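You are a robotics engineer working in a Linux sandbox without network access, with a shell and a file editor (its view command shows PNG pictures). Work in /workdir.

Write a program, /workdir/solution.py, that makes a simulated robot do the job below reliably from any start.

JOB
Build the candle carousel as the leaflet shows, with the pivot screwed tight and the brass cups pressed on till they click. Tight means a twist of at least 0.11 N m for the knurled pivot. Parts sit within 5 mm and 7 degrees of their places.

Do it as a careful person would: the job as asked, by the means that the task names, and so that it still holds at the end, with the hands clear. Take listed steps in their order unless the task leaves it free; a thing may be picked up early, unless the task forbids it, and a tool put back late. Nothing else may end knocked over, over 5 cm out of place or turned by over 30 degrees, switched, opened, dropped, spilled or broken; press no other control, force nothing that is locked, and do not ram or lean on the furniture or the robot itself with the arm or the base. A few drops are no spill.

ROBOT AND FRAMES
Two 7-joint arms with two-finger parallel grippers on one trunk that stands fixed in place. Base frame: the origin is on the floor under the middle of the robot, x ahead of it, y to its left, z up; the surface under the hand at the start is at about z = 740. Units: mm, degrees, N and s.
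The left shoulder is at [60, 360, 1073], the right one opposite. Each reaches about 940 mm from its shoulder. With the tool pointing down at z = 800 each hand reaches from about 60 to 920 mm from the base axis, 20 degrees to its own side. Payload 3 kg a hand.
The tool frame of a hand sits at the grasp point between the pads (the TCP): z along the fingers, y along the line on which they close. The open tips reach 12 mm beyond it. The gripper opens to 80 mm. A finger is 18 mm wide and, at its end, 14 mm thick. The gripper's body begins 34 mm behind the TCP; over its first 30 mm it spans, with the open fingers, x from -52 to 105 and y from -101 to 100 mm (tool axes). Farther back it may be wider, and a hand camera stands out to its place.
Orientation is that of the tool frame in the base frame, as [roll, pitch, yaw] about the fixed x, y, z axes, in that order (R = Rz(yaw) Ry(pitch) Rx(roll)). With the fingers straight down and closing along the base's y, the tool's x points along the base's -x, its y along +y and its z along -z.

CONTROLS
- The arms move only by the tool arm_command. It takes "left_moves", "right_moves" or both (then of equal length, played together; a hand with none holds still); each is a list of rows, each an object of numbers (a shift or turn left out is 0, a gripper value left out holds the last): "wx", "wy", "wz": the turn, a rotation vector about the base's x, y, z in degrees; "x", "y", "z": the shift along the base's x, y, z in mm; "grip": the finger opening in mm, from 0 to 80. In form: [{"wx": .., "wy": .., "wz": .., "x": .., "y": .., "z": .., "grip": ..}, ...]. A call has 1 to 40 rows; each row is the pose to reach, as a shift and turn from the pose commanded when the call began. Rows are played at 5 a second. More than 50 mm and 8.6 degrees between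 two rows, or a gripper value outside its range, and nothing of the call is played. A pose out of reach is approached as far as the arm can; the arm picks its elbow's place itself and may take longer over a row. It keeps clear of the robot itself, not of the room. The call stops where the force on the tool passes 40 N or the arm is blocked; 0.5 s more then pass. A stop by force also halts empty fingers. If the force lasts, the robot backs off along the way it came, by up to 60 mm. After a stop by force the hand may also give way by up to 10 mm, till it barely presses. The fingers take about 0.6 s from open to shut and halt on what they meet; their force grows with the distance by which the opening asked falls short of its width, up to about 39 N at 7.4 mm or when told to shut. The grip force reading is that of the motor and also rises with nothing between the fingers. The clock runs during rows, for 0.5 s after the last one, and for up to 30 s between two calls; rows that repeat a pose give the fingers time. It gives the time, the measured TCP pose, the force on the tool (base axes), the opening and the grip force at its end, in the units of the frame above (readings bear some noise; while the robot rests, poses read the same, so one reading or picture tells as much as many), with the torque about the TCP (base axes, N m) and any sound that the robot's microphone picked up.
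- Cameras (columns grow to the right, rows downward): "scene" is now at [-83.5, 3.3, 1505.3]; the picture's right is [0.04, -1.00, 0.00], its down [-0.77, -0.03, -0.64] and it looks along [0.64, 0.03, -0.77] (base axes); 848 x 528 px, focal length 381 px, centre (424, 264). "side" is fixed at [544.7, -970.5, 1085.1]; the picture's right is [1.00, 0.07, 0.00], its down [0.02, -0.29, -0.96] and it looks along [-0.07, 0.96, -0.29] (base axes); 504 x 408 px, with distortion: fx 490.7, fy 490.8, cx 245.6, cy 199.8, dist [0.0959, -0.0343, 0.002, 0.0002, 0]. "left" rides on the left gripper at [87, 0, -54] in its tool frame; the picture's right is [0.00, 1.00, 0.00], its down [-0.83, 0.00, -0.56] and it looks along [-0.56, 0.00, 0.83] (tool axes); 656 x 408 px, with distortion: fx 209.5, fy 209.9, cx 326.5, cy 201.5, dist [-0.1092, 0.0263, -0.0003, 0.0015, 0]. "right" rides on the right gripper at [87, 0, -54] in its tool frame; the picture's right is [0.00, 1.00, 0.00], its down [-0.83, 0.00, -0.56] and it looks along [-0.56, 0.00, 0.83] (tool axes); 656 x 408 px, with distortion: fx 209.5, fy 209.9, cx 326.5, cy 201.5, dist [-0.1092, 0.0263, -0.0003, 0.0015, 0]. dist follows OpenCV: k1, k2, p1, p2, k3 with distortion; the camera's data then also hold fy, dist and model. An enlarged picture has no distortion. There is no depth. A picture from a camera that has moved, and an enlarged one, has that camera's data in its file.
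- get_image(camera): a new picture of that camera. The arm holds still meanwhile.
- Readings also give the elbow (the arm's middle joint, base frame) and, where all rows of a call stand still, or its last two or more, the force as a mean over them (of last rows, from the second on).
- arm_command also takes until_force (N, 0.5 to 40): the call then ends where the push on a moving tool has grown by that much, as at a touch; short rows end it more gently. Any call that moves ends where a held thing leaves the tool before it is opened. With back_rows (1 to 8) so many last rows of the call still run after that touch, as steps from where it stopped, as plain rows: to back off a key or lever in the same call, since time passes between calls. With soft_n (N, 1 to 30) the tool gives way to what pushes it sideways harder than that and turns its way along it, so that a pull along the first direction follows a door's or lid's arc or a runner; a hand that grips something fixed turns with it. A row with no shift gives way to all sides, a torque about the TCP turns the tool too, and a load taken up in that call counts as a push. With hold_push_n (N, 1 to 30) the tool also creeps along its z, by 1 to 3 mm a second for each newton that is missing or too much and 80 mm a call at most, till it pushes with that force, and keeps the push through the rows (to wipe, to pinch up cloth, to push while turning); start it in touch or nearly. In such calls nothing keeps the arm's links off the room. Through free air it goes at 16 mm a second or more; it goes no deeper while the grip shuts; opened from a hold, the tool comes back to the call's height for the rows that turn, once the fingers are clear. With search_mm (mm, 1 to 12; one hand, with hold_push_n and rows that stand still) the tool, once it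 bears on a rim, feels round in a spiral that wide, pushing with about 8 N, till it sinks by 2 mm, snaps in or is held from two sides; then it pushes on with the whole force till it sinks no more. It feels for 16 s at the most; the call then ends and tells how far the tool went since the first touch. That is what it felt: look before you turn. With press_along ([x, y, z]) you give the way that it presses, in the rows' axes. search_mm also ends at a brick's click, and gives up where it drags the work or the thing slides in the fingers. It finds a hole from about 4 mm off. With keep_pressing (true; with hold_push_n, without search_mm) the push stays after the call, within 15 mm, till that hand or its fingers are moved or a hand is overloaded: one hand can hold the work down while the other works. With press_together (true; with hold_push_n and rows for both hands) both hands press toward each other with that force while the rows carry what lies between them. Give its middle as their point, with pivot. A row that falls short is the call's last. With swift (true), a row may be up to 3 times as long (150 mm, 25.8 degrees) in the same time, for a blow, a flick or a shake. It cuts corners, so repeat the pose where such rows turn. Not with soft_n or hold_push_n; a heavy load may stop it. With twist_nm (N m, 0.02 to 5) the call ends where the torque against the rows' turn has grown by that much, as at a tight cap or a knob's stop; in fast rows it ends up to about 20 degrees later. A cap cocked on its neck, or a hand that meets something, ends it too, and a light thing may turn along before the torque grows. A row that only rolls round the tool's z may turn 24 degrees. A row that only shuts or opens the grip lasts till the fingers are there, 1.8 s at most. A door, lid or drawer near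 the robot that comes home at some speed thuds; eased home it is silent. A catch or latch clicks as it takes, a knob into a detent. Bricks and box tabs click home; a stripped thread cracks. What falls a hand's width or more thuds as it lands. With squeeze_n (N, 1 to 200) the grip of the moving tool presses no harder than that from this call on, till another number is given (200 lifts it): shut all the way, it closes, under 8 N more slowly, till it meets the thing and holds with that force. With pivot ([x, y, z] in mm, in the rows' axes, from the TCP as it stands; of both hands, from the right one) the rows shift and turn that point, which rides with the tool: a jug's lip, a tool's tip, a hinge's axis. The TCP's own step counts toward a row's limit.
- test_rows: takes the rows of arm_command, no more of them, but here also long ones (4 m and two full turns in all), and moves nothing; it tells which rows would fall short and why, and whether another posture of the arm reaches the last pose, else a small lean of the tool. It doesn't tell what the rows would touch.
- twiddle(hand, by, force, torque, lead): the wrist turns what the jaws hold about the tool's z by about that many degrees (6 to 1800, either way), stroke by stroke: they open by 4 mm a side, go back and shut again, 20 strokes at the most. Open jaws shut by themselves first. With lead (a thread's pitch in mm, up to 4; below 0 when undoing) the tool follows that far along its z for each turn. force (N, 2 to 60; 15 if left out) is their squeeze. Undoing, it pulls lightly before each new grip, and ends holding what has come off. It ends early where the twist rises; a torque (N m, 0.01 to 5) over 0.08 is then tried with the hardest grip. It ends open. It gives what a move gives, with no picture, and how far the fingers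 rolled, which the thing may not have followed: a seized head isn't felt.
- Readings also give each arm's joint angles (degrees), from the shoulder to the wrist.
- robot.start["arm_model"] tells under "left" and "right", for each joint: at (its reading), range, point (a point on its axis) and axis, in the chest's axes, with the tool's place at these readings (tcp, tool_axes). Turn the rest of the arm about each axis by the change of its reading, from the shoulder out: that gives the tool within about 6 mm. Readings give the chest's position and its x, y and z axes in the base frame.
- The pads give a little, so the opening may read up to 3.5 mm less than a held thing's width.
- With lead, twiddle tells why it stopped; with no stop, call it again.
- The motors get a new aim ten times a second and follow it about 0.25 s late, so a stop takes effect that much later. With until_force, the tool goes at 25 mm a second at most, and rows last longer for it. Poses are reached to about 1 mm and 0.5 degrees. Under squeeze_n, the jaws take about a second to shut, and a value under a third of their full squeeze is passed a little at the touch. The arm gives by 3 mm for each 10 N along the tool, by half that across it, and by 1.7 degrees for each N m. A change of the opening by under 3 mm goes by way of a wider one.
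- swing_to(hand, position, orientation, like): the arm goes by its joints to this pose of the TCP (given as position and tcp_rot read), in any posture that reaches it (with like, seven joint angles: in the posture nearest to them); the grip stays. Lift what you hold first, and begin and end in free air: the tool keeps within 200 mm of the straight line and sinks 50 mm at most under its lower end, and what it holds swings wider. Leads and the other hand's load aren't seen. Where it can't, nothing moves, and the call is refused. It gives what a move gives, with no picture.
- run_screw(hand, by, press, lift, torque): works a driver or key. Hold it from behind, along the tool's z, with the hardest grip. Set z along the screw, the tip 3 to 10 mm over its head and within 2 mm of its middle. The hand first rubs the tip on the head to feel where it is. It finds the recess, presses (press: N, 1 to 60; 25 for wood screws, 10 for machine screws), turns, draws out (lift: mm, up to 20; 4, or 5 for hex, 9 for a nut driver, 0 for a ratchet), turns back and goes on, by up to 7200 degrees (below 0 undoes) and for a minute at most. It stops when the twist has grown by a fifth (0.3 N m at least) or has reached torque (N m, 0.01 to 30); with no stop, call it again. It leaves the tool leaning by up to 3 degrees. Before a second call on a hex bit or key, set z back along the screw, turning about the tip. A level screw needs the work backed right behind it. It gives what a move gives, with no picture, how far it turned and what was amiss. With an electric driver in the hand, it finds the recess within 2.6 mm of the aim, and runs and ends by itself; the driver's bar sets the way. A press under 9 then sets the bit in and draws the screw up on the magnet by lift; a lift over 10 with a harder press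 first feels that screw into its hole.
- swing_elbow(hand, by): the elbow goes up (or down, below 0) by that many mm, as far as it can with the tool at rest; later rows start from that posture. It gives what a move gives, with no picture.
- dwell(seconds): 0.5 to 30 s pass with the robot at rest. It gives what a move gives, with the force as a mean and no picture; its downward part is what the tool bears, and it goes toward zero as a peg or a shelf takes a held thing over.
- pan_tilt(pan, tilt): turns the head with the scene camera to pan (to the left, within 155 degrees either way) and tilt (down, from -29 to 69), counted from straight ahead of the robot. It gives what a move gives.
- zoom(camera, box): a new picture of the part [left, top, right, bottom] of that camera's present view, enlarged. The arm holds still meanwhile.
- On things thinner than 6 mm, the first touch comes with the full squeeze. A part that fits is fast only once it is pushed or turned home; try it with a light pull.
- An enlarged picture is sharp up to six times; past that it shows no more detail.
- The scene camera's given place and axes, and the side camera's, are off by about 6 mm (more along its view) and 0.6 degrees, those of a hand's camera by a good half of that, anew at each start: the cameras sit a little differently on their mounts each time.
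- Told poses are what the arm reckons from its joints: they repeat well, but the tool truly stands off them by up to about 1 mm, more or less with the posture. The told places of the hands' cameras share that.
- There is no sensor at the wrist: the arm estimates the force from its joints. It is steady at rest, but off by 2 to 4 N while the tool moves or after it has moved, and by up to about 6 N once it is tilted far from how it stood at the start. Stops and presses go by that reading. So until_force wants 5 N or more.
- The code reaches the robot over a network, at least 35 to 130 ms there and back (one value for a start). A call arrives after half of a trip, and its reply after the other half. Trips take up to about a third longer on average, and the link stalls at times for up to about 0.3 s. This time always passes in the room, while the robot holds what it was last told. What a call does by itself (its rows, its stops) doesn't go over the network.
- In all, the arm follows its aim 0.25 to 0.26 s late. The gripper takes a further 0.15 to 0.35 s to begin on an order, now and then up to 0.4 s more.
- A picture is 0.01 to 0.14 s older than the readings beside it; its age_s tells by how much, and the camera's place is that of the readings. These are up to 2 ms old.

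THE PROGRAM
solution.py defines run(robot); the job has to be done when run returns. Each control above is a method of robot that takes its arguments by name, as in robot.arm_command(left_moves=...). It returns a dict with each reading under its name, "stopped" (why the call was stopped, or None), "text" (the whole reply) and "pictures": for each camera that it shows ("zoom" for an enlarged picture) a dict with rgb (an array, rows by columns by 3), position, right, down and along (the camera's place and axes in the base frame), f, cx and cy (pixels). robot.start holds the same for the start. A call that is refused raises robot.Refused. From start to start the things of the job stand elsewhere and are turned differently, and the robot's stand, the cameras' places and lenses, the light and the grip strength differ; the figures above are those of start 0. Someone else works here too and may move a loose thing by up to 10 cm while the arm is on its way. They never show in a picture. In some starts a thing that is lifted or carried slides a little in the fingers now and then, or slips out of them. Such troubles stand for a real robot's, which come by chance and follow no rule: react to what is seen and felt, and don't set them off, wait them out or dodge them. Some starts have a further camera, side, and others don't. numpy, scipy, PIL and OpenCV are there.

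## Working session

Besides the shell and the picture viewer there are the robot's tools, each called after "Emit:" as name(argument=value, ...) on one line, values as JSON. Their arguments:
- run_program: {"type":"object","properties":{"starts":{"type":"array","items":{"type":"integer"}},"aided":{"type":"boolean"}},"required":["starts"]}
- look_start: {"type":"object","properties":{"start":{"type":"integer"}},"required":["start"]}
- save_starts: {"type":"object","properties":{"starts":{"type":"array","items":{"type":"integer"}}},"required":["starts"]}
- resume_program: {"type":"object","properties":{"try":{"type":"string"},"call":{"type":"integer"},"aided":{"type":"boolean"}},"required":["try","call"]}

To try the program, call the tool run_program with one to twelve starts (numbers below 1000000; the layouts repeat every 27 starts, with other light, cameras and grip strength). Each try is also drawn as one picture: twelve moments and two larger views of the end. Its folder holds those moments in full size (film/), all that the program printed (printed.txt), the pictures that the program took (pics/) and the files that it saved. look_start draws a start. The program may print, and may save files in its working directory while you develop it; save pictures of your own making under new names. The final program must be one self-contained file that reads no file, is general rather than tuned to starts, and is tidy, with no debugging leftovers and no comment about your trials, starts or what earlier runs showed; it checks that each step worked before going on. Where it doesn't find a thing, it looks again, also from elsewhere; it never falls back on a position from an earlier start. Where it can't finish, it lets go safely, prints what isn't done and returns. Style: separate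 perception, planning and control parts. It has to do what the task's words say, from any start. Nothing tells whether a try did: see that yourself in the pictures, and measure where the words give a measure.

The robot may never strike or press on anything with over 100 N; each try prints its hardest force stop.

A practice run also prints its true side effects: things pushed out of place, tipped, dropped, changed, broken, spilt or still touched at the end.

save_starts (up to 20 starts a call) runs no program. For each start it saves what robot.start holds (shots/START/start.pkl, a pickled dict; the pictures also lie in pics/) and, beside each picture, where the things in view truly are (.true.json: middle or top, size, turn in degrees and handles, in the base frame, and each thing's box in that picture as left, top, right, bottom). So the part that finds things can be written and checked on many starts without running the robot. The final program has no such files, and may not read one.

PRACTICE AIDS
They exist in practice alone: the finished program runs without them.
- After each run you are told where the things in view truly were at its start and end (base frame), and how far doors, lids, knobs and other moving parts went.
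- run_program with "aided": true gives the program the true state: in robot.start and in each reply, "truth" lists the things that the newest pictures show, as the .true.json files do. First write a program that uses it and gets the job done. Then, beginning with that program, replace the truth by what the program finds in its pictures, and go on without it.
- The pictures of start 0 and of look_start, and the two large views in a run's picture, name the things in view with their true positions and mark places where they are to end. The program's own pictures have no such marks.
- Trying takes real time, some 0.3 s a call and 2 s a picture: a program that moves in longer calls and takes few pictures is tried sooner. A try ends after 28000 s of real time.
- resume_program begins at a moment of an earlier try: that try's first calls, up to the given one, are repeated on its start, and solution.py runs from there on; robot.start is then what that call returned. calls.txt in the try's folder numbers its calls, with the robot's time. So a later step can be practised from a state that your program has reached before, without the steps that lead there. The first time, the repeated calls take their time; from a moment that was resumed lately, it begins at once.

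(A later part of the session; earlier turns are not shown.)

```bash
cd /workdir/dev; sed -n 125,190p src/b_kit.py; cat src/d_scene.py
```

```text
    "tealight", [lathe([(18, 0), (18.9, 1), (18.9, 15.7)], "tin")],
    [Mark(ring(18.7, 15.8, 32), Z, "pink", hole=False), Mark(ring(17.6, 0, 32), -Z, "pink", hole=False)],
    colour="pink", rests=[(0, 0, 1), (14, 0, 0.95), (28, 0, 0.9), (90, 0, 0.7)],
    lies=[UPRIGHT, (30, 0, 1, 0), (90, 0, 0.5, 90)], repeat=ROUND,
    grasps=top_grasps(18, 37.8) + righting_grasps(6, 37.8), depth=7)
TURNTABLE = Kind(
    "turntable", [lathe([(49.3, 0), (50, 0.7), (50, 8.2), (49.3, 9)], "pine", sides=64),
                  lathe([(7.9, 9), (7.9, 124)], "pine", sides=24),
                  lathe([(7.9, 123.6), (10.9, 127.5), (10.9, 128)], "pine", sides=24),
                  lathe([(3.95, 128), (3.95, 146.8), (2.7, 148)], "pine", sides=16)],
    [Mark(ring(3.4, 8.1, 16, hole[:2]), Z, "pine") for hole in FIGURE_HOLES],
    colour="pine", rests=[(0, 0, 1), (108, 0, 0.8)], lies=[UPRIGHT], repeat=120,
    grasps=PIN_GRASPS + righting_grasps(90, 15.8, range(0, 120, 15), (55, 70, 85)), depth=62)
CACTUS = Kind(
    "cactus", [lathe([(2, -8), (3, -7), (3, 0)], "pine", sides=16),
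               lathe([(7.35, 0), (9.45, 12.2)], "clay", sides=24),
               lathe([(6.9, 12), (8.25, 18), (8.25, 36.7), (6.3, 42), (1, 43.5)], "green", sides=20)], [],
    colour="green", rests=[(0, 0, 1), (92, 0, 0.95), (15, 0, 0.8), (72, 0, 0.8), (108, 0, 0.8), (50, 0, 0.75)],
    lies=[(94, 0, 1, 94), (78, 0, 1, 94)], repeat=ROUND, grasps=cactus_grasps(), depth=8)
HUB = Kind(
    "hub", [lathe([(27.2, 0), (28, 0.8), (28, 15.2), (27.2, 16)], "walnut", sides=48)],
    hub_marks(16, Z) + hub_marks(0, -Z),
    colour="walnut", rests=[(0, 0, 1), (14, 0, 0.95), (30, 0, 0.9), (90, 0, 0.7)], lies=[UPRIGHT],
    repeat=60, grasps=top_grasps(12.5, 56, range(0, 60, 15)), depth=20)
VANE = Kind(
    "vane", [box((-2.8, 2.8), (-2.8, 2.8), (-14, 0), "pink"),
             box((-4.8, 36.8), (-3.9, 3.9), (0, 8.5), "pink"), vane_blade()], [],
    colour="pink", rests=[(-31, 9, 1), (0, 4, 0.95), (-55, 0, 0.95), (-88, -9, 0.95), (150, 2, 0.9), (95, -9, 0.9)],
    lies=[(-10, 9, 0.5, -31), (0, 9, 0.5, -31), (-58, 9, 10, -31), (-64, 9, 4, -31), (-70, 9, 1, -31), (-72, -6, 3, -31),
          (50, 0, 5, 0), (65, -5, 3, 0)],
    repeat=360, grasps=vane_grasps(), depth=14)
KNOB_GRASPS = [Grasp(pinch(14 * Z, 0, pitch), 26, abs(pitch - 36) / 10) for pitch in (36, 35, 38)]
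KINDS = TURNTABLE, HUB, CUP, PIVOT, CACTUS, TEALIGHT, VANE


def finger(side, opening):
    """One finger's pad, tip, slant and root, in the tool frame."""
    def piece(stuff, *levels):
        return Solid([(sign * half, side * (opening / 2 + y), z)
                      for z, half, *ys in levels for y in ys for sign in (1, -1)], stuff)
    tip = (-5.5, 8.7), (8.6, 8.7), (10.7, 7.5), (12, 5)
    return [piece("rubber", *[(*level, 0.05, 9.2) for level in tip]),
            piece("grey", *[(*level, 9.2, 14.4) for level in tip]),
            piece("grey", (-5.5, 8.7, 7.65, 15.65), (-22.5, 10.35, 17.55, 25.3)),
            piece("grey", (-22.5, 10.35, 17.55, 25.3), (-42, 10.35, 17.55, 25.3)),
            piece(None, (-19.5, 10.5, 14.5, 20.5), (-31, 10.5, 8, 20.5), (-42, 10.5, 8, 20.5))]


HAND_BODY = [
    Solid([(sx * x, sy * y, z) for z, x, y in ((-35, 17, 96), (-42, 21, 102), (-75, 27, 103), (-122, 32, 103))
           for sx in (1, -1) for sy in (1, -1)]),
    box((-52, -27), (-17, 17), (-82, -47)),
    Solid([(x, y, z + dz) for x, z in ((20, -97), (94, -65)) for y in (-6, 6) for dz in (-8, 8)]),
    Solid(moved(shift((94.3, 0, -64.8)) @ turn(-34 * Y), list(itertools.product((-13, 13), repeat=3)))),
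    Solid(moved(turn(-55 * Z), list(itertools.product((30, 92), (-22, 22), (-142, -107))))),
    lathe([(45, -107), (45, -260)], sides=12)]
PILLAR = Shape("pillar", [lathe([(110, -340), (110, 110)], sides=12)])
LIMB = Shape("limb", [lathe([(40, -65), (72, -25), (72, 125), (40, 165)], sides=10)])


@functools.lru_cache(maxsize=64)
def hand_shape(opening):
    return Shape("hand", finger(1, opening) + finger(-1, opening) + HAND_BODY)
# ======================================================================================
# Perception: what is known about the table, and finding things on it
# ======================================================================================

class Seat(Body):
    """The place of one part of the carousel. It rides on its holder."""

    def __init__(self, shape, holder, place):
        self.shape, self.holder, self.place = shape, holder, place
        self.offset, self.filled, self.riders = place, holder is None, []
        if holder:
            holder.riders.append(self)

    @property
    def pose(self):
        return self.holder.pose @ self.offset if self.holder else self.offset

    @pose.setter
    def pose(self, pose):
        self.offset = inverse(self.holder.pose) @ pose if self.holder else pose

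    def fixtures(self):
        """The parts that sit on this one beside its axis; they show how it is turned."""
        return [rider for rider in self.riders if rider.filled and norm(rider.place[:2, 3]) > 1]

    def assembly(self):
        """This part and its fixtures as one body. Only their two lowest pieces are free of play."""
        solids = [Solid(moved(rider.place, solid.points), solid.stuff if level < 2 else None)
                  for rider in self.fixtures() for level, solid in enumerate(rider.shape.solids)]
        return Body(Shape(self.shape.name, self.shape.solids + solids, self.shape.marks), self.pose)


def leaflet_seats(base):
    """The carousel as the leaflet shows it, in the order of its steps."""
    cups = [Seat(CUP, base, shift(peg)) for peg in PEGS]
    tealights = [Seat(TEALIGHT, cup, shift(11 * Z)) for cup in cups]
    turntable = Seat(TURNTABLE, base, shift(16 * Z))
    cacti = [Seat(CACTUS, turntable, shift(hole)) for hole in FIGURE_HOLES]
    hub = Seat(HUB, turntable, shift(128 * Z))
    vanes = [Seat(VANE, hub, shift(hole) @ turn(heading(hole) * Z)) for hole in VANE_HOLES]
    return [*cups, Seat(PIVOT, base, np.eye(4)), *tealights, turntable, *cacti, hub, *vanes]


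class Scene:
    """The table with the tray, the carousel as far as it is built, and the loose parts."""

    def __init__(self, origin):
        self.base = Seat(BASE, None, origin)
        self.seats = leaflet_seats(self.base)
        self.loose = []
        self.lay_out(origin)

    def lay_out(self, origin):
        """Places the tray and its fittings, given where the base stands on it at first."""
        self.origin = origin
        self.table, self.tray, self.wall = (Body(shape, origin) for shape in (TABLE, TRAY, WALL))
        self.holders = [Body(RACK, origin)] + [Body(STAND, origin @ shift(place)) for place in STANDS]
        self.homes = [Body(VANE, origin @ shift(hole + 3.5 * Z) @ turn(90 * Z) @ turn(5 * Y)) for hole in RACK_HOLES]
        self.homes += [Body(CACTUS, origin @ shift(place)) for place in STANDS]
        self.leaflet = Body(LEAFLET, origin @ shift((150, 0, -BASE_HEIGHT - TRAY_HEIGHT)))

    def seats_of(self, kind):
        return [seat for seat in self.seats if seat.shape is kind]

    def loose_of(self, kind):
        return [part for part in self.loose if part.shape is kind]

    def missing(self, kind):
        """How many parts of a kind are neither built in nor found."""
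        return sum(not seat.filled for seat in self.seats_of(kind)) - len(self.loose_of(kind))

    def parts(self):
        return [seat for seat in self.seats if seat.filled] + self.loose

    def things(self):
        return [self.base, self.leaflet, *self.holders, *self.parts()]

    def obstacles(self, but=()):
        return [body for body in (self.table, self.tray, self.wall, *self.things()) if body not in but]

    def level(self, points):
        """The height of the table, the tray or the base under each point."""
        eye = points[0] + 1e5 * Z
        share = np.min([body.entry(eye, points - eye) for body in (self.tray, self.base)], axis=0)
        return np.maximum(eye[2] + share * (points[:, 2] - eye[2]), self.origin[2, 3] - BASE_HEIGHT - TRAY_HEIGHT)

    def height(self, body):
        """How far a body floats over what is under it."""
        points = body.points
        return (points[:, 2] - self.level(points)).min()


def spot_base(view):
    """The base's rough place: that of the large walnut disc."""
    level = TABLE_LEVEL + TRAY_HEIGHT + BASE_HEIGHT
    grid = np.stack(np.meshgrid(np.arange(200, 1100, 4.0), np.arange(-500, 500, 4.0), level - 9), -1)[:, :, 0]
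    radius = 4 * np.hypot(*np.mgrid[-36:37, -36:37])
    inside, around = radius < 112, (radius > 114) & (radius < 140)
    score = cv2.filter2D(likeness(view.colours(view.pixels(grid)), "walnut"), -1,
                         inside / inside.sum() - around / around.sum())
    return shift(grid.reshape(-1, 3)[score.argmax()] + 9 * Z)


def match_turn(body, period, views, others=(), stay=2.0):
    """Turns a body about its axis to where the pictures show its pegs or holes, if they favour that over `stay` mm."""
    shape, others = body.shape.off_axis(), [other for other in others if other is not body]
    count = int(period * shape.solids[0].radius / 160)
    poses = [body.pose @ turn(yaw * Z) for yaw in np.arange(-count, count) * period / 2 / count]
    shares, lengths = np.array([agreement(Body(shape, pose), views, others, 1.0) for pose in poses]).T
    scores = np.convolve(np.pad((shares - 0.35) * lengths, 1, "wrap"), (0.25, 0.5, 0.25), "valid")
    scores[count] += stay
    body.pose = poses[scores.argmax()]


def colour_balance(view, centre):
    """The gains that give the mat around the base its own colour."""
    pixels = view.pixels(centre + np.vstack([ring(radius, -BASE_HEIGHT, 60) for radius in (125, 140, 160)]))
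    logs = np.log(view.colours(pixels[view.contains(pixels)]) + 6)
    cast = np.median(logs - logs[:, 1:2], axis=0) - (-0.03, 0, 0.05)
    return np.float32(np.exp(-np.clip(cast, -0.15, 0.15)))


def spot_leaflet(view, origin):
    """The leaflet's rough pose: a white border that stands against the green table top."""
    up = unit((140, 0, 262))
    border = [(y * Y, -up) for y in range(-200, 201, 25)]
    border += [(side * 210 * Y + rise * up, side * Y) for side in (1, -1) for rise in range(15, 130, 16)]
    points = np.array([[point + step * outward for point, outward in border] for step in (-5, 9)])
    mint = cv2.GaussianBlur(likeness(view.rgb, "mint"), (0, 0), 1.5)
    places = np.array(list(itertools.product(range(110, 360, 5), range(-360, 361, 8), [-BASE_HEIGHT - TRAY_HEIGHT])))
    best = []
    for yaw in range(-36, 37, 2):
        pixels = view.pixels(moved(origin, places[:, None, None] + moved(turn(yaw * Z), points)))
        pixels = np.clip(pixels.round().astype(int), 0, view.size - 1)
        inside, outside = mint[pixels[..., 1], pixels[..., 0]].transpose(1, 0, 2)
        score = (outside - 1.5 * inside).mean(1)
        best.append((score.max(), origin @ shift(places[score.argmax()]) @ turn(yaw * Z)))
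    return max(best, key=lambda entry: entry[0])[1]


class Finder:
    """Explains the coloured blobs of one picture, within a radius of a point, by loose parts."""
    BLOBS = {  # the gaps that are closed and the strips that are dropped (half their width), the least area, the height
        "pine": (1, 6, 1500, 0), "walnut": (4, 6, 500, 0), "brass": (2, 3.5, 120, 10), "green": (1, 2, 80, 50),
        "pink": (1, 1.2, 70, 15)}

    def __init__(self, scene, view, centre, radius):
        self.scene, self.view, self.centre, self.radius = scene, view, centre, radius
        self.small = view.shrunk(min(1.0, 1.1 / view.scale(centre)))
        self.scale = self.small.scale(centre)
        self.likes = {colour: likeness(self.small.rgb, colour) for colour in self.BLOBS}
        ringed = cv2.morphologyEx(self.likes["brass"], cv2.MORPH_CLOSE, np.ones((int(40 * self.scale),) * 2))
        glare = (self.small.rgb[..., :2].min(-1) > 205) & ~self.mask(scene.holders, 3)   # a lamp, mirrored in a cup
        self.likes["brass"][glare] = ringed[glare]

    def covers(self, body):
        return norm((body.centre - self.centre)[:2]) < self.radius and self.view.contains(self.view.pixels(body.points)).all()

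    def mask(self, bodies, grow=0.0):
        polygons = [polygon for body in bodies for polygon in self.small.polygons(body)]
        return painted(polygons, self.small.size, grow=grow * self.scale)

    def unexplained(self, colour):
        scene = self.scene
        known = [scene.leaflet, *scene.parts(), *self.view.screens] + [scene.base] * (colour in ("pine", "walnut"))
        return ~self.mask(known, grow=2)

    def run(self):
        """Checks the known parts, forgets those that are gone and adds new ones."""
        scene, doubtful = self.scene, []
        for part in filter(self.covers, list(scene.loose)):
            pixels = self.view.pixels(moved(part.pose, part.shape.cloud))
            hidden = self.view.depth(self.view.hiding(part, scene.things()), pixels) < self.view.local(part.centre)[2] - 20
            if hidden.mean() < 0.4:
                scene.loose.remove(part)
                seen = self.refined(Body(part.shape, part.pose), settle=False)
                if self.evidence(seen, 0.7) > 0:
                    part.pose = seen.pose
                    scene.loose.append(part)
                else:
                    doubtful.append(part)
        for colour, blob in self.blobs():
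            part = self.explain(blob, colour)
            if part:
                scene.loose.append(part)
        scene.loose += [part for part in doubtful if self.colouring(part) > 0.5]

    def blobs(self):
        """Yields the colour and the mask of each blob that the scene doesn't explain by then, the largest first."""
        region = self.mask([Body(Shape("region", [lathe([(self.radius, 0), (self.radius, 25)])]), shift(self.centre))])
        for colour, (gaps, strips, area, height) in self.BLOBS.items():
            untried = self.mask([Body(TABLE, shift(z * Z) @ self.scene.origin) for z in (0, height)])
            for _ in range(16):
                blobs = np.uint8((self.likes[colour] > 0.5) & self.unexplained(colour) & untried)
                blobs = cv2.morphologyEx(blobs, cv2.MORPH_CLOSE, disc(gaps * self.scale))
                count, labels = cv2.connectedComponents(cv2.morphologyEx(blobs, cv2.MORPH_OPEN, disc(strips * self.scale)))
                sizes = np.bincount(labels[region], minlength=count)[1:]
                if count < 2 or sizes.max() < area * self.scale ** 2:
                    break
                blob, known = labels == sizes.argmax() + 1, set(self.scene.loose)
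                yield colour, blob
                if known.issuperset(self.scene.loose):
                    untried &= ~blob

    def place_of(self, blob):
        return self.small.on_level(np.argwhere(blob).mean(0)[::-1], self.centre[2] + 15)

    def explain(self, blob, colour):
        """The part that best accounts for a blob, or None."""
        free, tries = self.unexplained(colour), {}
        for kind in (kind for kind in KINDS if kind.colour == colour):
            for home in self.scene.homes:
                if home.shape is kind and blob[self.small.patch(home, self.small.size)].sum() > 20:
                    body = self.refined(Body(kind, home.pose), settle=False)
                    tries[body] = 1.1 * self.evidence(body, 0.5)
            tries.update({body: self.evidence(body, 0.5) for body in map(self.refined, self.guesses(kind, blob, free))})
        best = max(tries, key=tries.get, default=None)
        if best and best.shape is not VANE:
            tries.update({body: self.evidence(body, 0.5) for body in map(self.refined, self.look_alikes(best))})
            best = max(tries, key=tries.get)
        return best if tries.get(best) and self.covers(best) else None

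    def look_alikes(self, body):
        """Poses of a round part that have nearly the same outline."""
        ray, axis = unit(body.centre - self.view.eye), body.pose[:3, 2]
        mirrored = axis - 2 * (axis @ ray) * ray
        return [Body(body.shape, turn(swing(axis, other), body.centre) @ body.pose)
                for other in (mirrored, -mirrored, -axis, axis + 1.01 * Z)]

    def guesses(self, kind, blob, free):
        """Poses in which a part's coloured patch covers the blob and its edges about match."""
        small = self.small
        left, top, width, height = cv2.boundingRect(np.uint8(blob))
        spot = self.place_of(blob)
        middle = small.pixels(spot)
        half = int(kind.radius * small.scale(spot) * 1.5) + 8
        votes = np.pad(np.float32((2 * self.likes[kind.colour] - 1) * free), half)
        votes = votes[top:top + height + 2 * half, left:left + width + 2 * half]
        found, others = [], self.scene.things()
        for roll, pitch, likely in kind.rests:
            lying = turn(pitch * Y) @ turn(roll * X) @ shift(-kind.centre)
            level = self.scene.level(spot[None])[0] - moved(lying, kind.points)[:, 2].min()
            matches = []
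            for yaw in range(0, 360, 15) if roll % 180 or kind is VANE else [0]:
                body = Body(kind, shift(small.on_level(middle, level)) @ turn(yaw * Z) @ lying)
                polygons = small.polygons(body, kind.colour)
                if not polygons:
                    continue
                corners = np.vstack(polygons)
                corner = np.floor(corners.min(0)) - 5
                size = np.minimum(np.ptp(corners, axis=0).astype(int) + 12, 2 * half)
                template = np.float32(2 * small.patch(body, size, corner)) - painted(polygons, size, corner, 4)
                skip = half - size // 2 - np.minimum(size // 4, half - size // 2)
                window = votes[skip[1]:len(votes) - skip[1], skip[0]:votes.shape[1] - skip[0]]
                _, score, _, at = cv2.minMaxLoc(cv2.matchTemplate(window, template, cv2.TM_CCORR))
                place = small.on_level(middle + at + skip + (left, top) - half - corner, level)
                body.pose = shift(place - body.centre) @ body.pose
                matches.append((score / abs(template).sum(), body))
            least = max([0.35] + [score for score, _ in matches]) - 0.2
            matches = [(score + agreement(body, [small], others, 1.5)[0], body, likely)
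                       for score, body in matches if score > least]
            found += sorted(matches, key=lambda match: -match[0])[:3]
        found.sort(key=lambda match: -match[0])
        return [body for rank, (_, body, likely) in enumerate(found) if rank < 7 or likely == 1]

    def refined(self, body, settle=True):
        """Fits a guess to the edges. One picture tells little about its range, so it is set on the ground."""
        views, others = [self.view], self.scene.things()
        fit([body], views, 5, [doubt((8, 8, 2), 10)], others)
        if settle:
            ray = unit(body.centre - self.view.eye)
            body.pose = shift(ray / max(-ray[2], 0.4) * np.clip(self.scene.height(body), -20, 10)) @ body.pose
            if body.shape in (HUB, TURNTABLE):
                match_turn(body, body.shape.repeat, views, others)
            fit([body], views, 1.5, [doubt((8, 8, 2), 10)], others)
        return body

    def evidence(self, body, least):
        """How much of the picture speaks for a body; nothing if under `least` of its edges show."""
        share, length = agreement(body, [self.view], self.scene.things())
        lean = angle_between(body.pose[:3, 2], Z)
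        likely = min(body.shape.rests, key=lambda rest: abs(np.hypot(*rest[:2]) - lean))[2]
        if share < least + (1 - likely) * (0.85 - least):
            return 0
        colouring = self.colouring(body)
        return likely * (share - 0.4) * np.sqrt(length) * colouring * (colouring > 0.5)

    def colouring(self, body):
        """The share of a body's coloured patch that has its colour; nothing if other things account for the patch."""
        colour = body.shape.colour
        whole = self.small.patch(body, self.small.size)
        patch = whole & self.unexplained(colour)
        return self.likes[colour][patch].mean() if patch.sum() > 0.4 * whole.sum() else 0
```

```bash
cd /workdir/dev; cat src/e_kin.py src/f_plan.py
```

```text
# ======================================================================================
# Planning: kinematics
# ======================================================================================

def lean_and_yaw(poses):
    """Splits tool poses into a lean (a level rotation vector) after a yaw from the pose DOWN."""
    x, z = poses[..., :3, 0], poses[..., :3, 2]
    axis = np.cross(-Z, z)
    sine = norm(axis, axis=-1, keepdims=True)
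    upright = x[..., :2] + z[..., :2] * x[..., 2:] / np.maximum(1 - z[..., 2:], 1e-6)
    return (axis / np.maximum(sine, 1e-9) * np.degrees(np.arctan2(sine, -z[..., 2:])),
            np.degrees(np.arctan2(-upright[..., 1], -upright[..., 0])))


class Kinematics:
    """One arm's joints, from the model that the robot gives at the start. Works on many poses at once."""
    STRETCHED = 32.0   # the elbow's bend below which the arm is too near its full stretch

    def __init__(self, model, chest):
        self.home = np.array(model["at"])
        self.low, self.high = np.array(model["range"], float).T
        self.low[3] = self.STRETCHED
        self.points = moved(chest, model["point"])
        self.axes = np.array([unit(chest[:3, :3] @ axis) for axis in model["axis"]])
        self.tool = chest @ frame(np.array(model["tool_axes"]).T, model["tcp"])
        self.skews = np.array([np.cross(np.eye(3), axis) for axis in self.axes])
        self.shoulder = self.points[0]
        self.sense = np.sign(self.axes[0, 2])   # the two arms count their joints' angles in mirror image

    def forward(self, joints):
        """The tool's poses, and a point and the direction of each joint's axis."""
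        a = np.radians(joints - self.home)[..., None, None]
        links = np.tile(np.eye(4), (len(joints), 7, 1, 1))
        links[..., :3, :3] += np.sin(a) * self.skews + (1 - np.cos(a)) * (self.skews @ self.skews)
        links[..., :3, 3] = self.points - (links[..., :3, :3] @ self.points[..., None])[..., 0]
        for i in range(1, 7):
            links[:, i] = links[:, i - 1] @ links[:, i]
        points = (links[..., :3, :3] @ self.points[..., None])[..., 0] + links[..., :3, 3]
        return links[:, 6] @ self.tool, points, (links[..., :3, :3] @ self.axes[..., None])[..., 0]

    def rough(self, poses):
        """Joint angles as if the whole arm lay in one upright plane."""
        fingers = poses[:, :3, 2]
        reach = poses[:, :3, 3] - 210 * fingers - self.shoulder
        bearing = np.arctan2(reach[:, 1], reach[:, 0])
        lean = np.arctan2(fingers[:, 0] * np.cos(bearing) + fingers[:, 1] * np.sin(bearing), -fingers[:, 2])
        out, up = norm(reach[:, :2], axis=1) - 88 * np.cos(lean), reach[:, 2] - 88 * np.sin(lean)
        fold = np.degrees(np.arccos(np.minimum(np.hypot(out, up) / 720, 0.98)))
        shoulder, elbow = 75 - np.degrees(np.arctan2(up, out)) - 1.1 * fold, 27 + 2 * fold
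        wrist, bearing = np.maximum(180 - shoulder - elbow - np.degrees(lean), 20), np.degrees(bearing)
        return np.c_[self.sense * bearing, shoulder, 0 * fold, elbow, 0 * fold, wrist,
                     self.sense * (bearing - lean_and_yaw(poses)[1])]

    def inverse(self, poses):
        """Joint angles with the elbow up, and the strain of each posture (inf: out of reach)."""
        poses = np.asarray(poses)
        joints = self.rough(poses)
        ease = np.array([1, 1, 0.3, 1, 1, 1, 1])
        for _ in range(16):
            tool, points, axes = self.forward(joints)
            twist = np.cross(tool[:, :3, :3], poses[:, :3, :3], axis=1).sum(2) / 2
            error = np.c_[poses[:, :3, 3] - tool[:, :3, 3], 4 * np.degrees(twist)]
            slope = np.concatenate([np.radians(np.cross(axes, tool[:, None, :3, 3] - points)), 4 * axes], 2) * ease[:, None]
            change = ease * (slope @ np.linalg.solve(slope.transpose(0, 2, 1) @ slope + 0.02 * np.eye(6), error[..., None]))[..., 0]
            joints += change / np.maximum(abs(change).max(1, keepdims=True) / 25, 1)
            joints[:, 3] = np.maximum(joints[:, 3], self.STRETCHED)
        middle = (self.low + self.high) / 2
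        joints = middle + wrap(joints - middle)
        spare = np.minimum(joints - self.low, self.high - joints)
        strain = (np.clip(1 - spare / (28, 28, 28, 37, 28, 28, 34), 0, 1) ** 2).sum(1) * 2 + (joints[:, 4] / 110) ** 4
        return joints, np.where((norm(error, axis=1) < 1) & (spare.min(1) > 4), strain, np.inf)

    def spine(self, joints):
        """Points along the arm's middle, from the shoulder to the wrist."""
        tool, points, _ = self.forward(joints)
        corners = points[:, 0], points[:, 2], points[:, 3], points[:, 4], points[:, 6] - 107 * tool[:, :3, 2]
        return np.concatenate([np.linspace(a, b, count, False, axis=1) for a, b, count in
                               zip(corners, corners[1:], (3, 1, 4, 1))] + [corners[-1][:, None]], 1)
# ======================================================================================
# Planning: grasps and routes
# ======================================================================================

HOVER = 55.0          # how far back along its fingers the hand looks before it closes in
PICK_GAP, PUT_GAP = 11.0, 7.0   # by how much the fingers open wider than the part


@functools.lru_cache(maxsize=64)
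def hand_cloud(opening):
    """Points on the hand, and the distance that each has to keep."""
    solids = hand_shape(opening).solids
    spacings, margins = [4, 4, 5, 6, 6] * 2 + [12] * len(HAND_BODY), [0.5, 0.5, 2, 3, 3] * 2 + [5] * len(HAND_BODY)
    clouds = [solid.cloud(spacing) for solid, spacing in zip(solids, spacings)]
    return np.vstack(clouds), np.repeat(margins, [len(cloud) for cloud in clouds])


def likenesses(body):
    """The poses in which a part is the same as it is now."""
    kind, pose = body.shape, body.pose
    if kind is HUB and pose[2, 2] < 0:
        pose = pose @ turn(180 * X, kind.centre)
    if kind.repeat == ROUND:
        axis = pose[:3, 2]
        pose = shift(pose[:3, 3]) @ turn(swing(Z, axis)) @ turn((abs(axis[2]) < 0.99) * heading(axis) * Z)
    return np.array([pose @ turn(yaw * Z) for yaw in range(0, 360, kind.repeat)])


def nearest_likeness(body, pose):
    """The pose in which a part is the same as it is now, and turned most like `pose`."""
    relative = inverse(body.pose) @ pose
    yaw = heading((relative[0, 0] + relative[1, 1], relative[1, 0] - relative[0, 1]))
    return body.pose @ turn((yaw if body.shape.repeat == ROUND else yaw - wrap(yaw, body.shape.repeat)) * Z)


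def backed(pose, distance=HOVER):
    return pose @ shift(-distance * Z)


@dataclass(eq=False)
class Reach:
    """A pose of the tool at a part or at its goal."""
    body: Body
    pose: np.ndarray
    cost: float
    opening: float = 0.0
    joints: np.ndarray = None


@dataclass(eq=False)
class Move:
    """How one arm takes a part to a goal."""
    arm: object
    pick: Reach
    put: Reach
    grasp: Grasp
    cost: float


class Choice:
    """Reaches to choose from. Their surroundings are checked only when the best one is asked for."""

    def __init__(self, reaches, crowding):
        self.reaches = sorted((reach for reach in reaches if reach.cost < np.inf), key=lambda reach: reach.cost)
        self.crowding = crowding
        self.bound = self.reaches[0].cost if self.reaches else np.inf

    def best(self):
        best = Reach(None, None, np.inf)
        for reach in self.reaches:
            if reach.cost > best.cost - 0.1:
                break
            cost = reach.cost + self.crowding(reach)
            if cost < best.cost:
                best = Reach(reach.body, reach.pose, cost, reach.opening)
        return best


class Planner:
    """Chooses arms, grasps and routes for what the scene holds."""
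    EASY = 6.0     # the cost up to which no other way is looked for
    DETOUR = 1.0   # the cost of laying a part down on the way

    def __init__(self, arms, scene):
        self.arms, self.scene = arms, scene
        self.shunned = []   # tool poses at which something went wrong
        self.onward = {}    # the costs of moves from free spots to seats

    def obstacles(self, arm, but=()):
        """What an arm has to keep clear of while the other one is parked."""
        other, = (other for other in self.arms if other is not arm)
        return self.scene.obstacles(but) + [Body(PILLAR, shift(other.kinematics.shoulder)), Body(hand_shape(80), other.rest)]

    def clearances(self, arm, poses, joints, opening, obstacles, enough, load=None):
        """How near the arm comes to each obstacle in these poses."""
        points, margins = hand_cloud(round(opening))
        if load:
            points = np.vstack([points, moved(load.pose, load.shape.cloud)])
            margins = np.pad(margins, (0, len(points) - len(margins)))
        spine = arm.kinematics.spine(joints)[:, 4:].reshape(-1, 3)
        points = np.vstack([moved(pose, points) for pose in poses] + [spine])
        margins = np.r_[np.tile(margins, len(poses)), np.full(len(spine), 68)]
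        low, high = (points - margins[:, None]).min(0), (points + margins[:, None]).max(0)
        for body in obstacles:
            if norm(np.clip(body.centre, low, high) - body.centre) < body.shape.radius + enough:
                yield body.clearance(points, margins, enough)

    def crowding(self, arm, poses, joints, opening, obstacles):
        """A cost for passing close by things, inf for touching one."""
        cost = 0.0
        for clearance in self.clearances(arm, poses, joints, opening, obstacles, 6.0):
            if clearance < 0:
                return np.inf
            cost += (1 - clearance / 6) ** 2
        return cost

    def price(self, arm, reaches):
        """Adds the arm's strain to each reach's cost. The pose that the hand is lined up for is cheaper."""
        if not reaches:
            return
        poses = np.array([reach.pose for reach in reaches])
        joints, costs = arm.kinematics.inverse(poses)
        costs += abs(joints[:, 6] - arm.joints[6]) / 700 + (1 + poses[:, 2, 2]) ** 2
        costs += ((poses[:, 1, 3] - arm.kinematics.shoulder[1]) / 600) ** 4

        def like(pose, mm):
            return (norm(poses[:, :3, 3] - pose[:3, 3], axis=1) < mm) & ((poses[:, :3, :3] * pose[:3, :3]).sum((1, 2)) > 2.9)
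        costs += 0.7 * ~like(backed(arm.aim, -HOVER), 30) + sum(1.5 * like(pose, 15) for pose in self.shunned)
        for reach, angles, cost in zip(reaches, joints, costs):
            reach.joints, reach.cost = angles, reach.cost + cost

    def choices(self, arm, groups, rise, but=()):
        """A choice for each group of reaches. The hand comes along its fingers and leaves upward, or the reverse."""
        obstacles = self.obstacles(arm, but)

        def crowding(reach):
            poses = [shift(z * Z) @ reach.pose for z in rise] + [backed(reach.pose, 20)]
            poses += [shift(z * Z) @ backed(reach.pose) for z in (0, 60, 120)]
            return self.crowding(arm, poses, reach.joints[None], reach.opening, obstacles)
        self.price(arm, [reach for group in groups for reach in group])
        return [Choice(group, crowding) for group in groups]

    def picks(self, arm, part, ways):
        """For each grasp, where the hand may take the part; each of the `ways` is a skew and a gap of the fingers.

        A vane's square arm rolls straight between the pads, and askew pads swing it round as they close.
        """
        kind, burden = part.shape, self.burden(part)
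        groups = [[] for _ in kind.grasps]
        for skew, room in ways:
            poses = turn(skew * Z, moved(part.pose, 17 * X)) @ likenesses(part)
            if skew and not (kind is VANE and self.swings_freely(part, poses[0])):
                continue
            for group, grasp in zip(groups, kind.grasps):
                opening = grasp.width + room
                for roll in (0, 12, -12, 23, -23, 32, -32, 40, -40) if kind is VANE and grasp.firm else [0] * (not skew):
                    cost = burden + (roll / 33) ** 4 + abs(roll) / 100 + (skew / 25) ** 2 + 1.5 * (room != PICK_GAP)
                    group += [Reach(part, pose, cost, opening) for pose in poses @ (turn(roll * X, VANE_AXIS) @ grasp.hold)
                              if pose[2, 2] < -0.3 and abs(pose[2, 1]) < 0.5]
        return self.choices(arm, groups, (0, 25))

    def puts(self, arm, goals, grasps, but=()):
        """For each grasp, where the hand may set the part down. `goals` gives each goal's cost."""
        poses, kind = {goal: likenesses(goal) for goal in goals}, next(iter(goals)).shape
        groups = [[Reach(goal, pose, cost, grasp.width + (PUT_GAP if isinstance(goal, Seat) else PICK_GAP))
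                   for goal, cost in goals.items() for pose in poses[goal] @ grasp.hold
                   if pose[2, 2] < 0 and (grasp.firm if isinstance(goal, Seat) else abs(pose[2, 1]) < 0.6)]
                  for grasp in grasps]
        return self.choices(arm, groups, (1.5, kind.depth + 12), but)

    def swings_freely(self, part, pose):
        """Whether a lying part meets nothing on its way to another pose."""
        path = np.vstack([moved(blend(part.pose, pose, share), part.shape.cloud) for share in (0.3, 0.65, 1)]) + 3 * Z
        return all(body.clearance(path, np.zeros(len(path)), 1) > 0 for body in self.scene.obstacles([part]))

    def burden(self, part):
        """A cost for other parts that lie on this one."""
        cloud = moved(part.pose, part.shape.cloud)
        path = np.vstack([cloud + z * Z for z in (5, 10, 15, 20, 30)])
        return 3 * sum(other.clearance(path, np.zeros(len(path)), 1) < 0.5 for other in self.scene.loose if other is not part)

    def cheapest(self, parts, goals, ways=((0, PICK_GAP),)):
        """The best move of one of these parts to one of these goals, or None."""
        options = []
        for arm in self.arms:
            picks = zip(*(self.picks(arm, part, ways) for part in parts))
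            usable = {grasp: choices for grasp, choices in zip(parts[0].shape.grasps, picks)
                      if any(pick.best.body if len(goals) > 6 else pick.reaches for pick in choices)}
            puts = self.puts(arm, goals, usable, parts if len(parts) == 1 else ())
            options += [(grasp.dislike + pick.bound + put.bound, arm, pick, put, grasp)
                        for grasp, put in zip(usable, puts) for pick in usable[grasp]]
        moves = []
        for bound, arm, pick, put, grasp in sorted(options, key=lambda option: option[0]):
            if bound >= min([np.inf] + [move.cost for move in moves]) - 0.15 * len(moves):
                break
            if pick.best.body and put.best.body:
                moves.append(Move(arm, pick.best, put.best, grasp, grasp.dislike + pick.best.cost + put.best.cost))
        return min(moves, key=lambda move: move.cost, default=None)

    def next_move(self, parts, seats):
        """The best move to a seat, or else to a free spot from where the part can be taken better."""
        goals = dict.fromkeys(seats, 0)
        direct = self.cheapest(parts, goals)
        if direct and direct.cost < self.EASY:
            return direct
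        ways = [(0, 4.5)] + [(skew, PICK_GAP + 0.45 * abs(skew)) for skew in (0, 10, -10, 25, -25, 38, -38, 48, -48)]
        return self.cheapest(parts, {**goals, **self.relays(seats)}, ways)

    def best_spin(self, parts, seats):
        """The cost of the best move to a seat, and by how much to turn the turntable before it."""
        turntable = self.scene.seats_of(TURNTABLE)[0]
        offset, options = turntable.offset, []
        for angle in (0, 120, -120) if parts[0].shape is CACTUS else (0,):
            turntable.offset = offset @ turn(angle * Z)
            move = self.cheapest(parts, dict.fromkeys(seats, 0))
            options.append((move.cost + abs(angle) / 120 if move else np.inf, angle))
        turntable.offset = offset
        return min(options, key=lambda option: option[0])

    def relays(self, seats):
        """Ways to lay a part down, each with a cost that takes in the move on to one of the seats."""
        kind, goals = seats[0].shape, {}

        def lying(spot, yaw, pitch, roll, height):
            body = Body(kind, shift(spot) @ turn(yaw * Z) @ turn(pitch * Y) @ turn(roll * X) @ shift(-kind.centre))
            return Body(kind, shift((height - self.scene.height(body)) * Z) @ body.pose)
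        for (cost, spot), (roll, pitch, drop, settled) in itertools.product(self.free_spots(kind), kind.lies):
            for yaw in range(0, 360, 45) if roll or pitch else (0,):
                key = kind.name, len(seats), *spot.round(), settled, yaw * bool(settled)
                if key not in self.onward:
                    self.onward[key] = self.best_spin([lying(spot, yaw, kind.lies[0][1], settled, 0)], seats)[0]
                dislike = self.DETOUR + cost + drop / 5 + abs(roll - settled) / 40
                goals[lying(spot, yaw, pitch, roll, drop)] = dislike + min(self.onward[key], 20)
        return goals

    def free_spots(self, kind):
        """Places on the tray, within both arms' reach, where a part can be laid down; each with a cost."""
        scene, spots = self.scene, []
        for x, y in itertools.product(range(-150, 91, 30), range(-360, 361, 30)):
            spot = moved(scene.origin, (x, y, -BASE_HEIGHT))
            room = min(body.clearance(spot + np.outer((5, 15), Z), np.zeros(2), 90) for body in scene.things())
            ranges = np.array([norm((spot - arm.kinematics.shoulder)[:2]) for arm in self.arms])
            if room > kind.half[:2].max() + 10:
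                spots.append(((1 - room / 90) + np.clip(abs(ranges - 500) - 200, 0, None).sum() / 40, spot))
        chosen = []
        for cost, spot in sorted(spots, key=lambda entry: entry[0]):
            if len(chosen) < 3 and all(norm(spot - other) > 80 for _, other in chosen):
                chosen.append((cost, spot))
        return chosen

    def turning(self, seat, grasps, angle):
        """An arm and a hold with which a seated part can be turned by an angle, or None."""
        options, obstacles = [], {arm: self.obstacles(arm) for arm in self.arms}
        arc = np.array([turn(share * angle * Z, seat.pose[:3, 3]) for share in np.linspace(0, 1, 6)])
        starts = [(pose @ grasp.hold, grasp.dislike) for pose in likenesses(seat) for grasp in grasps]
        for arm in self.arms:
            joints, strains = arm.kinematics.inverse(np.vstack([arc @ start for start, _ in starts]))
            options += [(dislike + strain.max(), arm, start, angles)
                        for (start, dislike), angles, strain in zip(starts, joints.reshape(-1, 6, 7), strains.reshape(-1, 6))
                        if strain.max() < np.inf and abs(np.diff(angles, axis=0)).max() < 90]
        best, least = None, np.inf
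        for cost, arm, start, angles in sorted(options, key=lambda option: option[0]):
            if cost > least - 0.5:
                break
            cost += self.crowding(arm, [*(arc @ start), backed(start)], angles, grasps[0].width + PUT_GAP, obstacles[arm])
            cost += sum(1.5 * (max(gap(start, pose)) < 20) for pose in self.shunned)
            if cost < least:
                best, least = (arm, start), cost
        return best

    def route(self, arm, goal, opening):
        """Rows that take the hand up, round the shoulder and down to a goal, as low as is safe; or None."""
        obstacles = self.obstacles(arm) + [Body(hand_shape(80), other.pose) for other in self.arms if other is not arm]
        best, most = None, -np.inf
        for level in np.arange(min(arm.aim[2, 3], goal[2, 3]), 1290, 30):
            across = sweep(arm, *(shift(max(0, level - pose[2, 3]) * Z) @ pose for pose in (arm.aim, goal)))
            joints, strains = arm.kinematics.inverse(across)
            room = min(self.clearances(arm, across, joints, max(opening, arm.opening), obstacles, 25, arm.load), default=25)
            room -= 20 * np.isinf(strains[1:]).any()
            if room > most + 1:
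                best, most = steps(arm.aim, across[0], 35, 8) + across + steps(across[-1], goal, 30, 8), room
            if room >= 25:
                break
        return best if most > -10 else None


def sweep(arm, start, goal):
    """Rows from start to goal round the shoulder, with the wrist turning the way that its range allows."""
    shoulder = arm.kinematics.shoulder
    leans, yaws = lean_and_yaw(np.array([start, goal]))
    first, last = (np.r_[lean, yaw, heading(pose[:3, 3] - shoulder), norm((pose[:3, 3] - shoulder)[:2]), pose[2, 3]]
                   for lean, yaw, pose in zip(leans, yaws, (start, goal)))
    wrists = arm.kinematics.inverse([start, goal])[0][:, 6]
    wanted = last[4] - first[4] - arm.kinematics.sense * (wrists[1] - arm.joints[6] - wrap(wrists[0] - arm.joints[6]))
    last[3] = first[3] + wanted + wrap(last[3] - first[3] - wanted)

    def pose(values):
        yaw, bearing, radius, z = values[3:]
        place = moved(turn(bearing * Z), (radius, 0, 0)) + (*shoulder[:2], z)
        return shift(place) @ turn(values[:3]) @ turn(yaw * Z) @ DOWN
    samples = [pose(values) for values in np.linspace(first, last, 13)]
    longest = np.max([gap(a, b) for a, b in zip(samples, samples[1:])], axis=0)
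    return [pose(values) for values in np.linspace(first, last, int(12 * (longest / (42, 8)).max()) + 2)]
```

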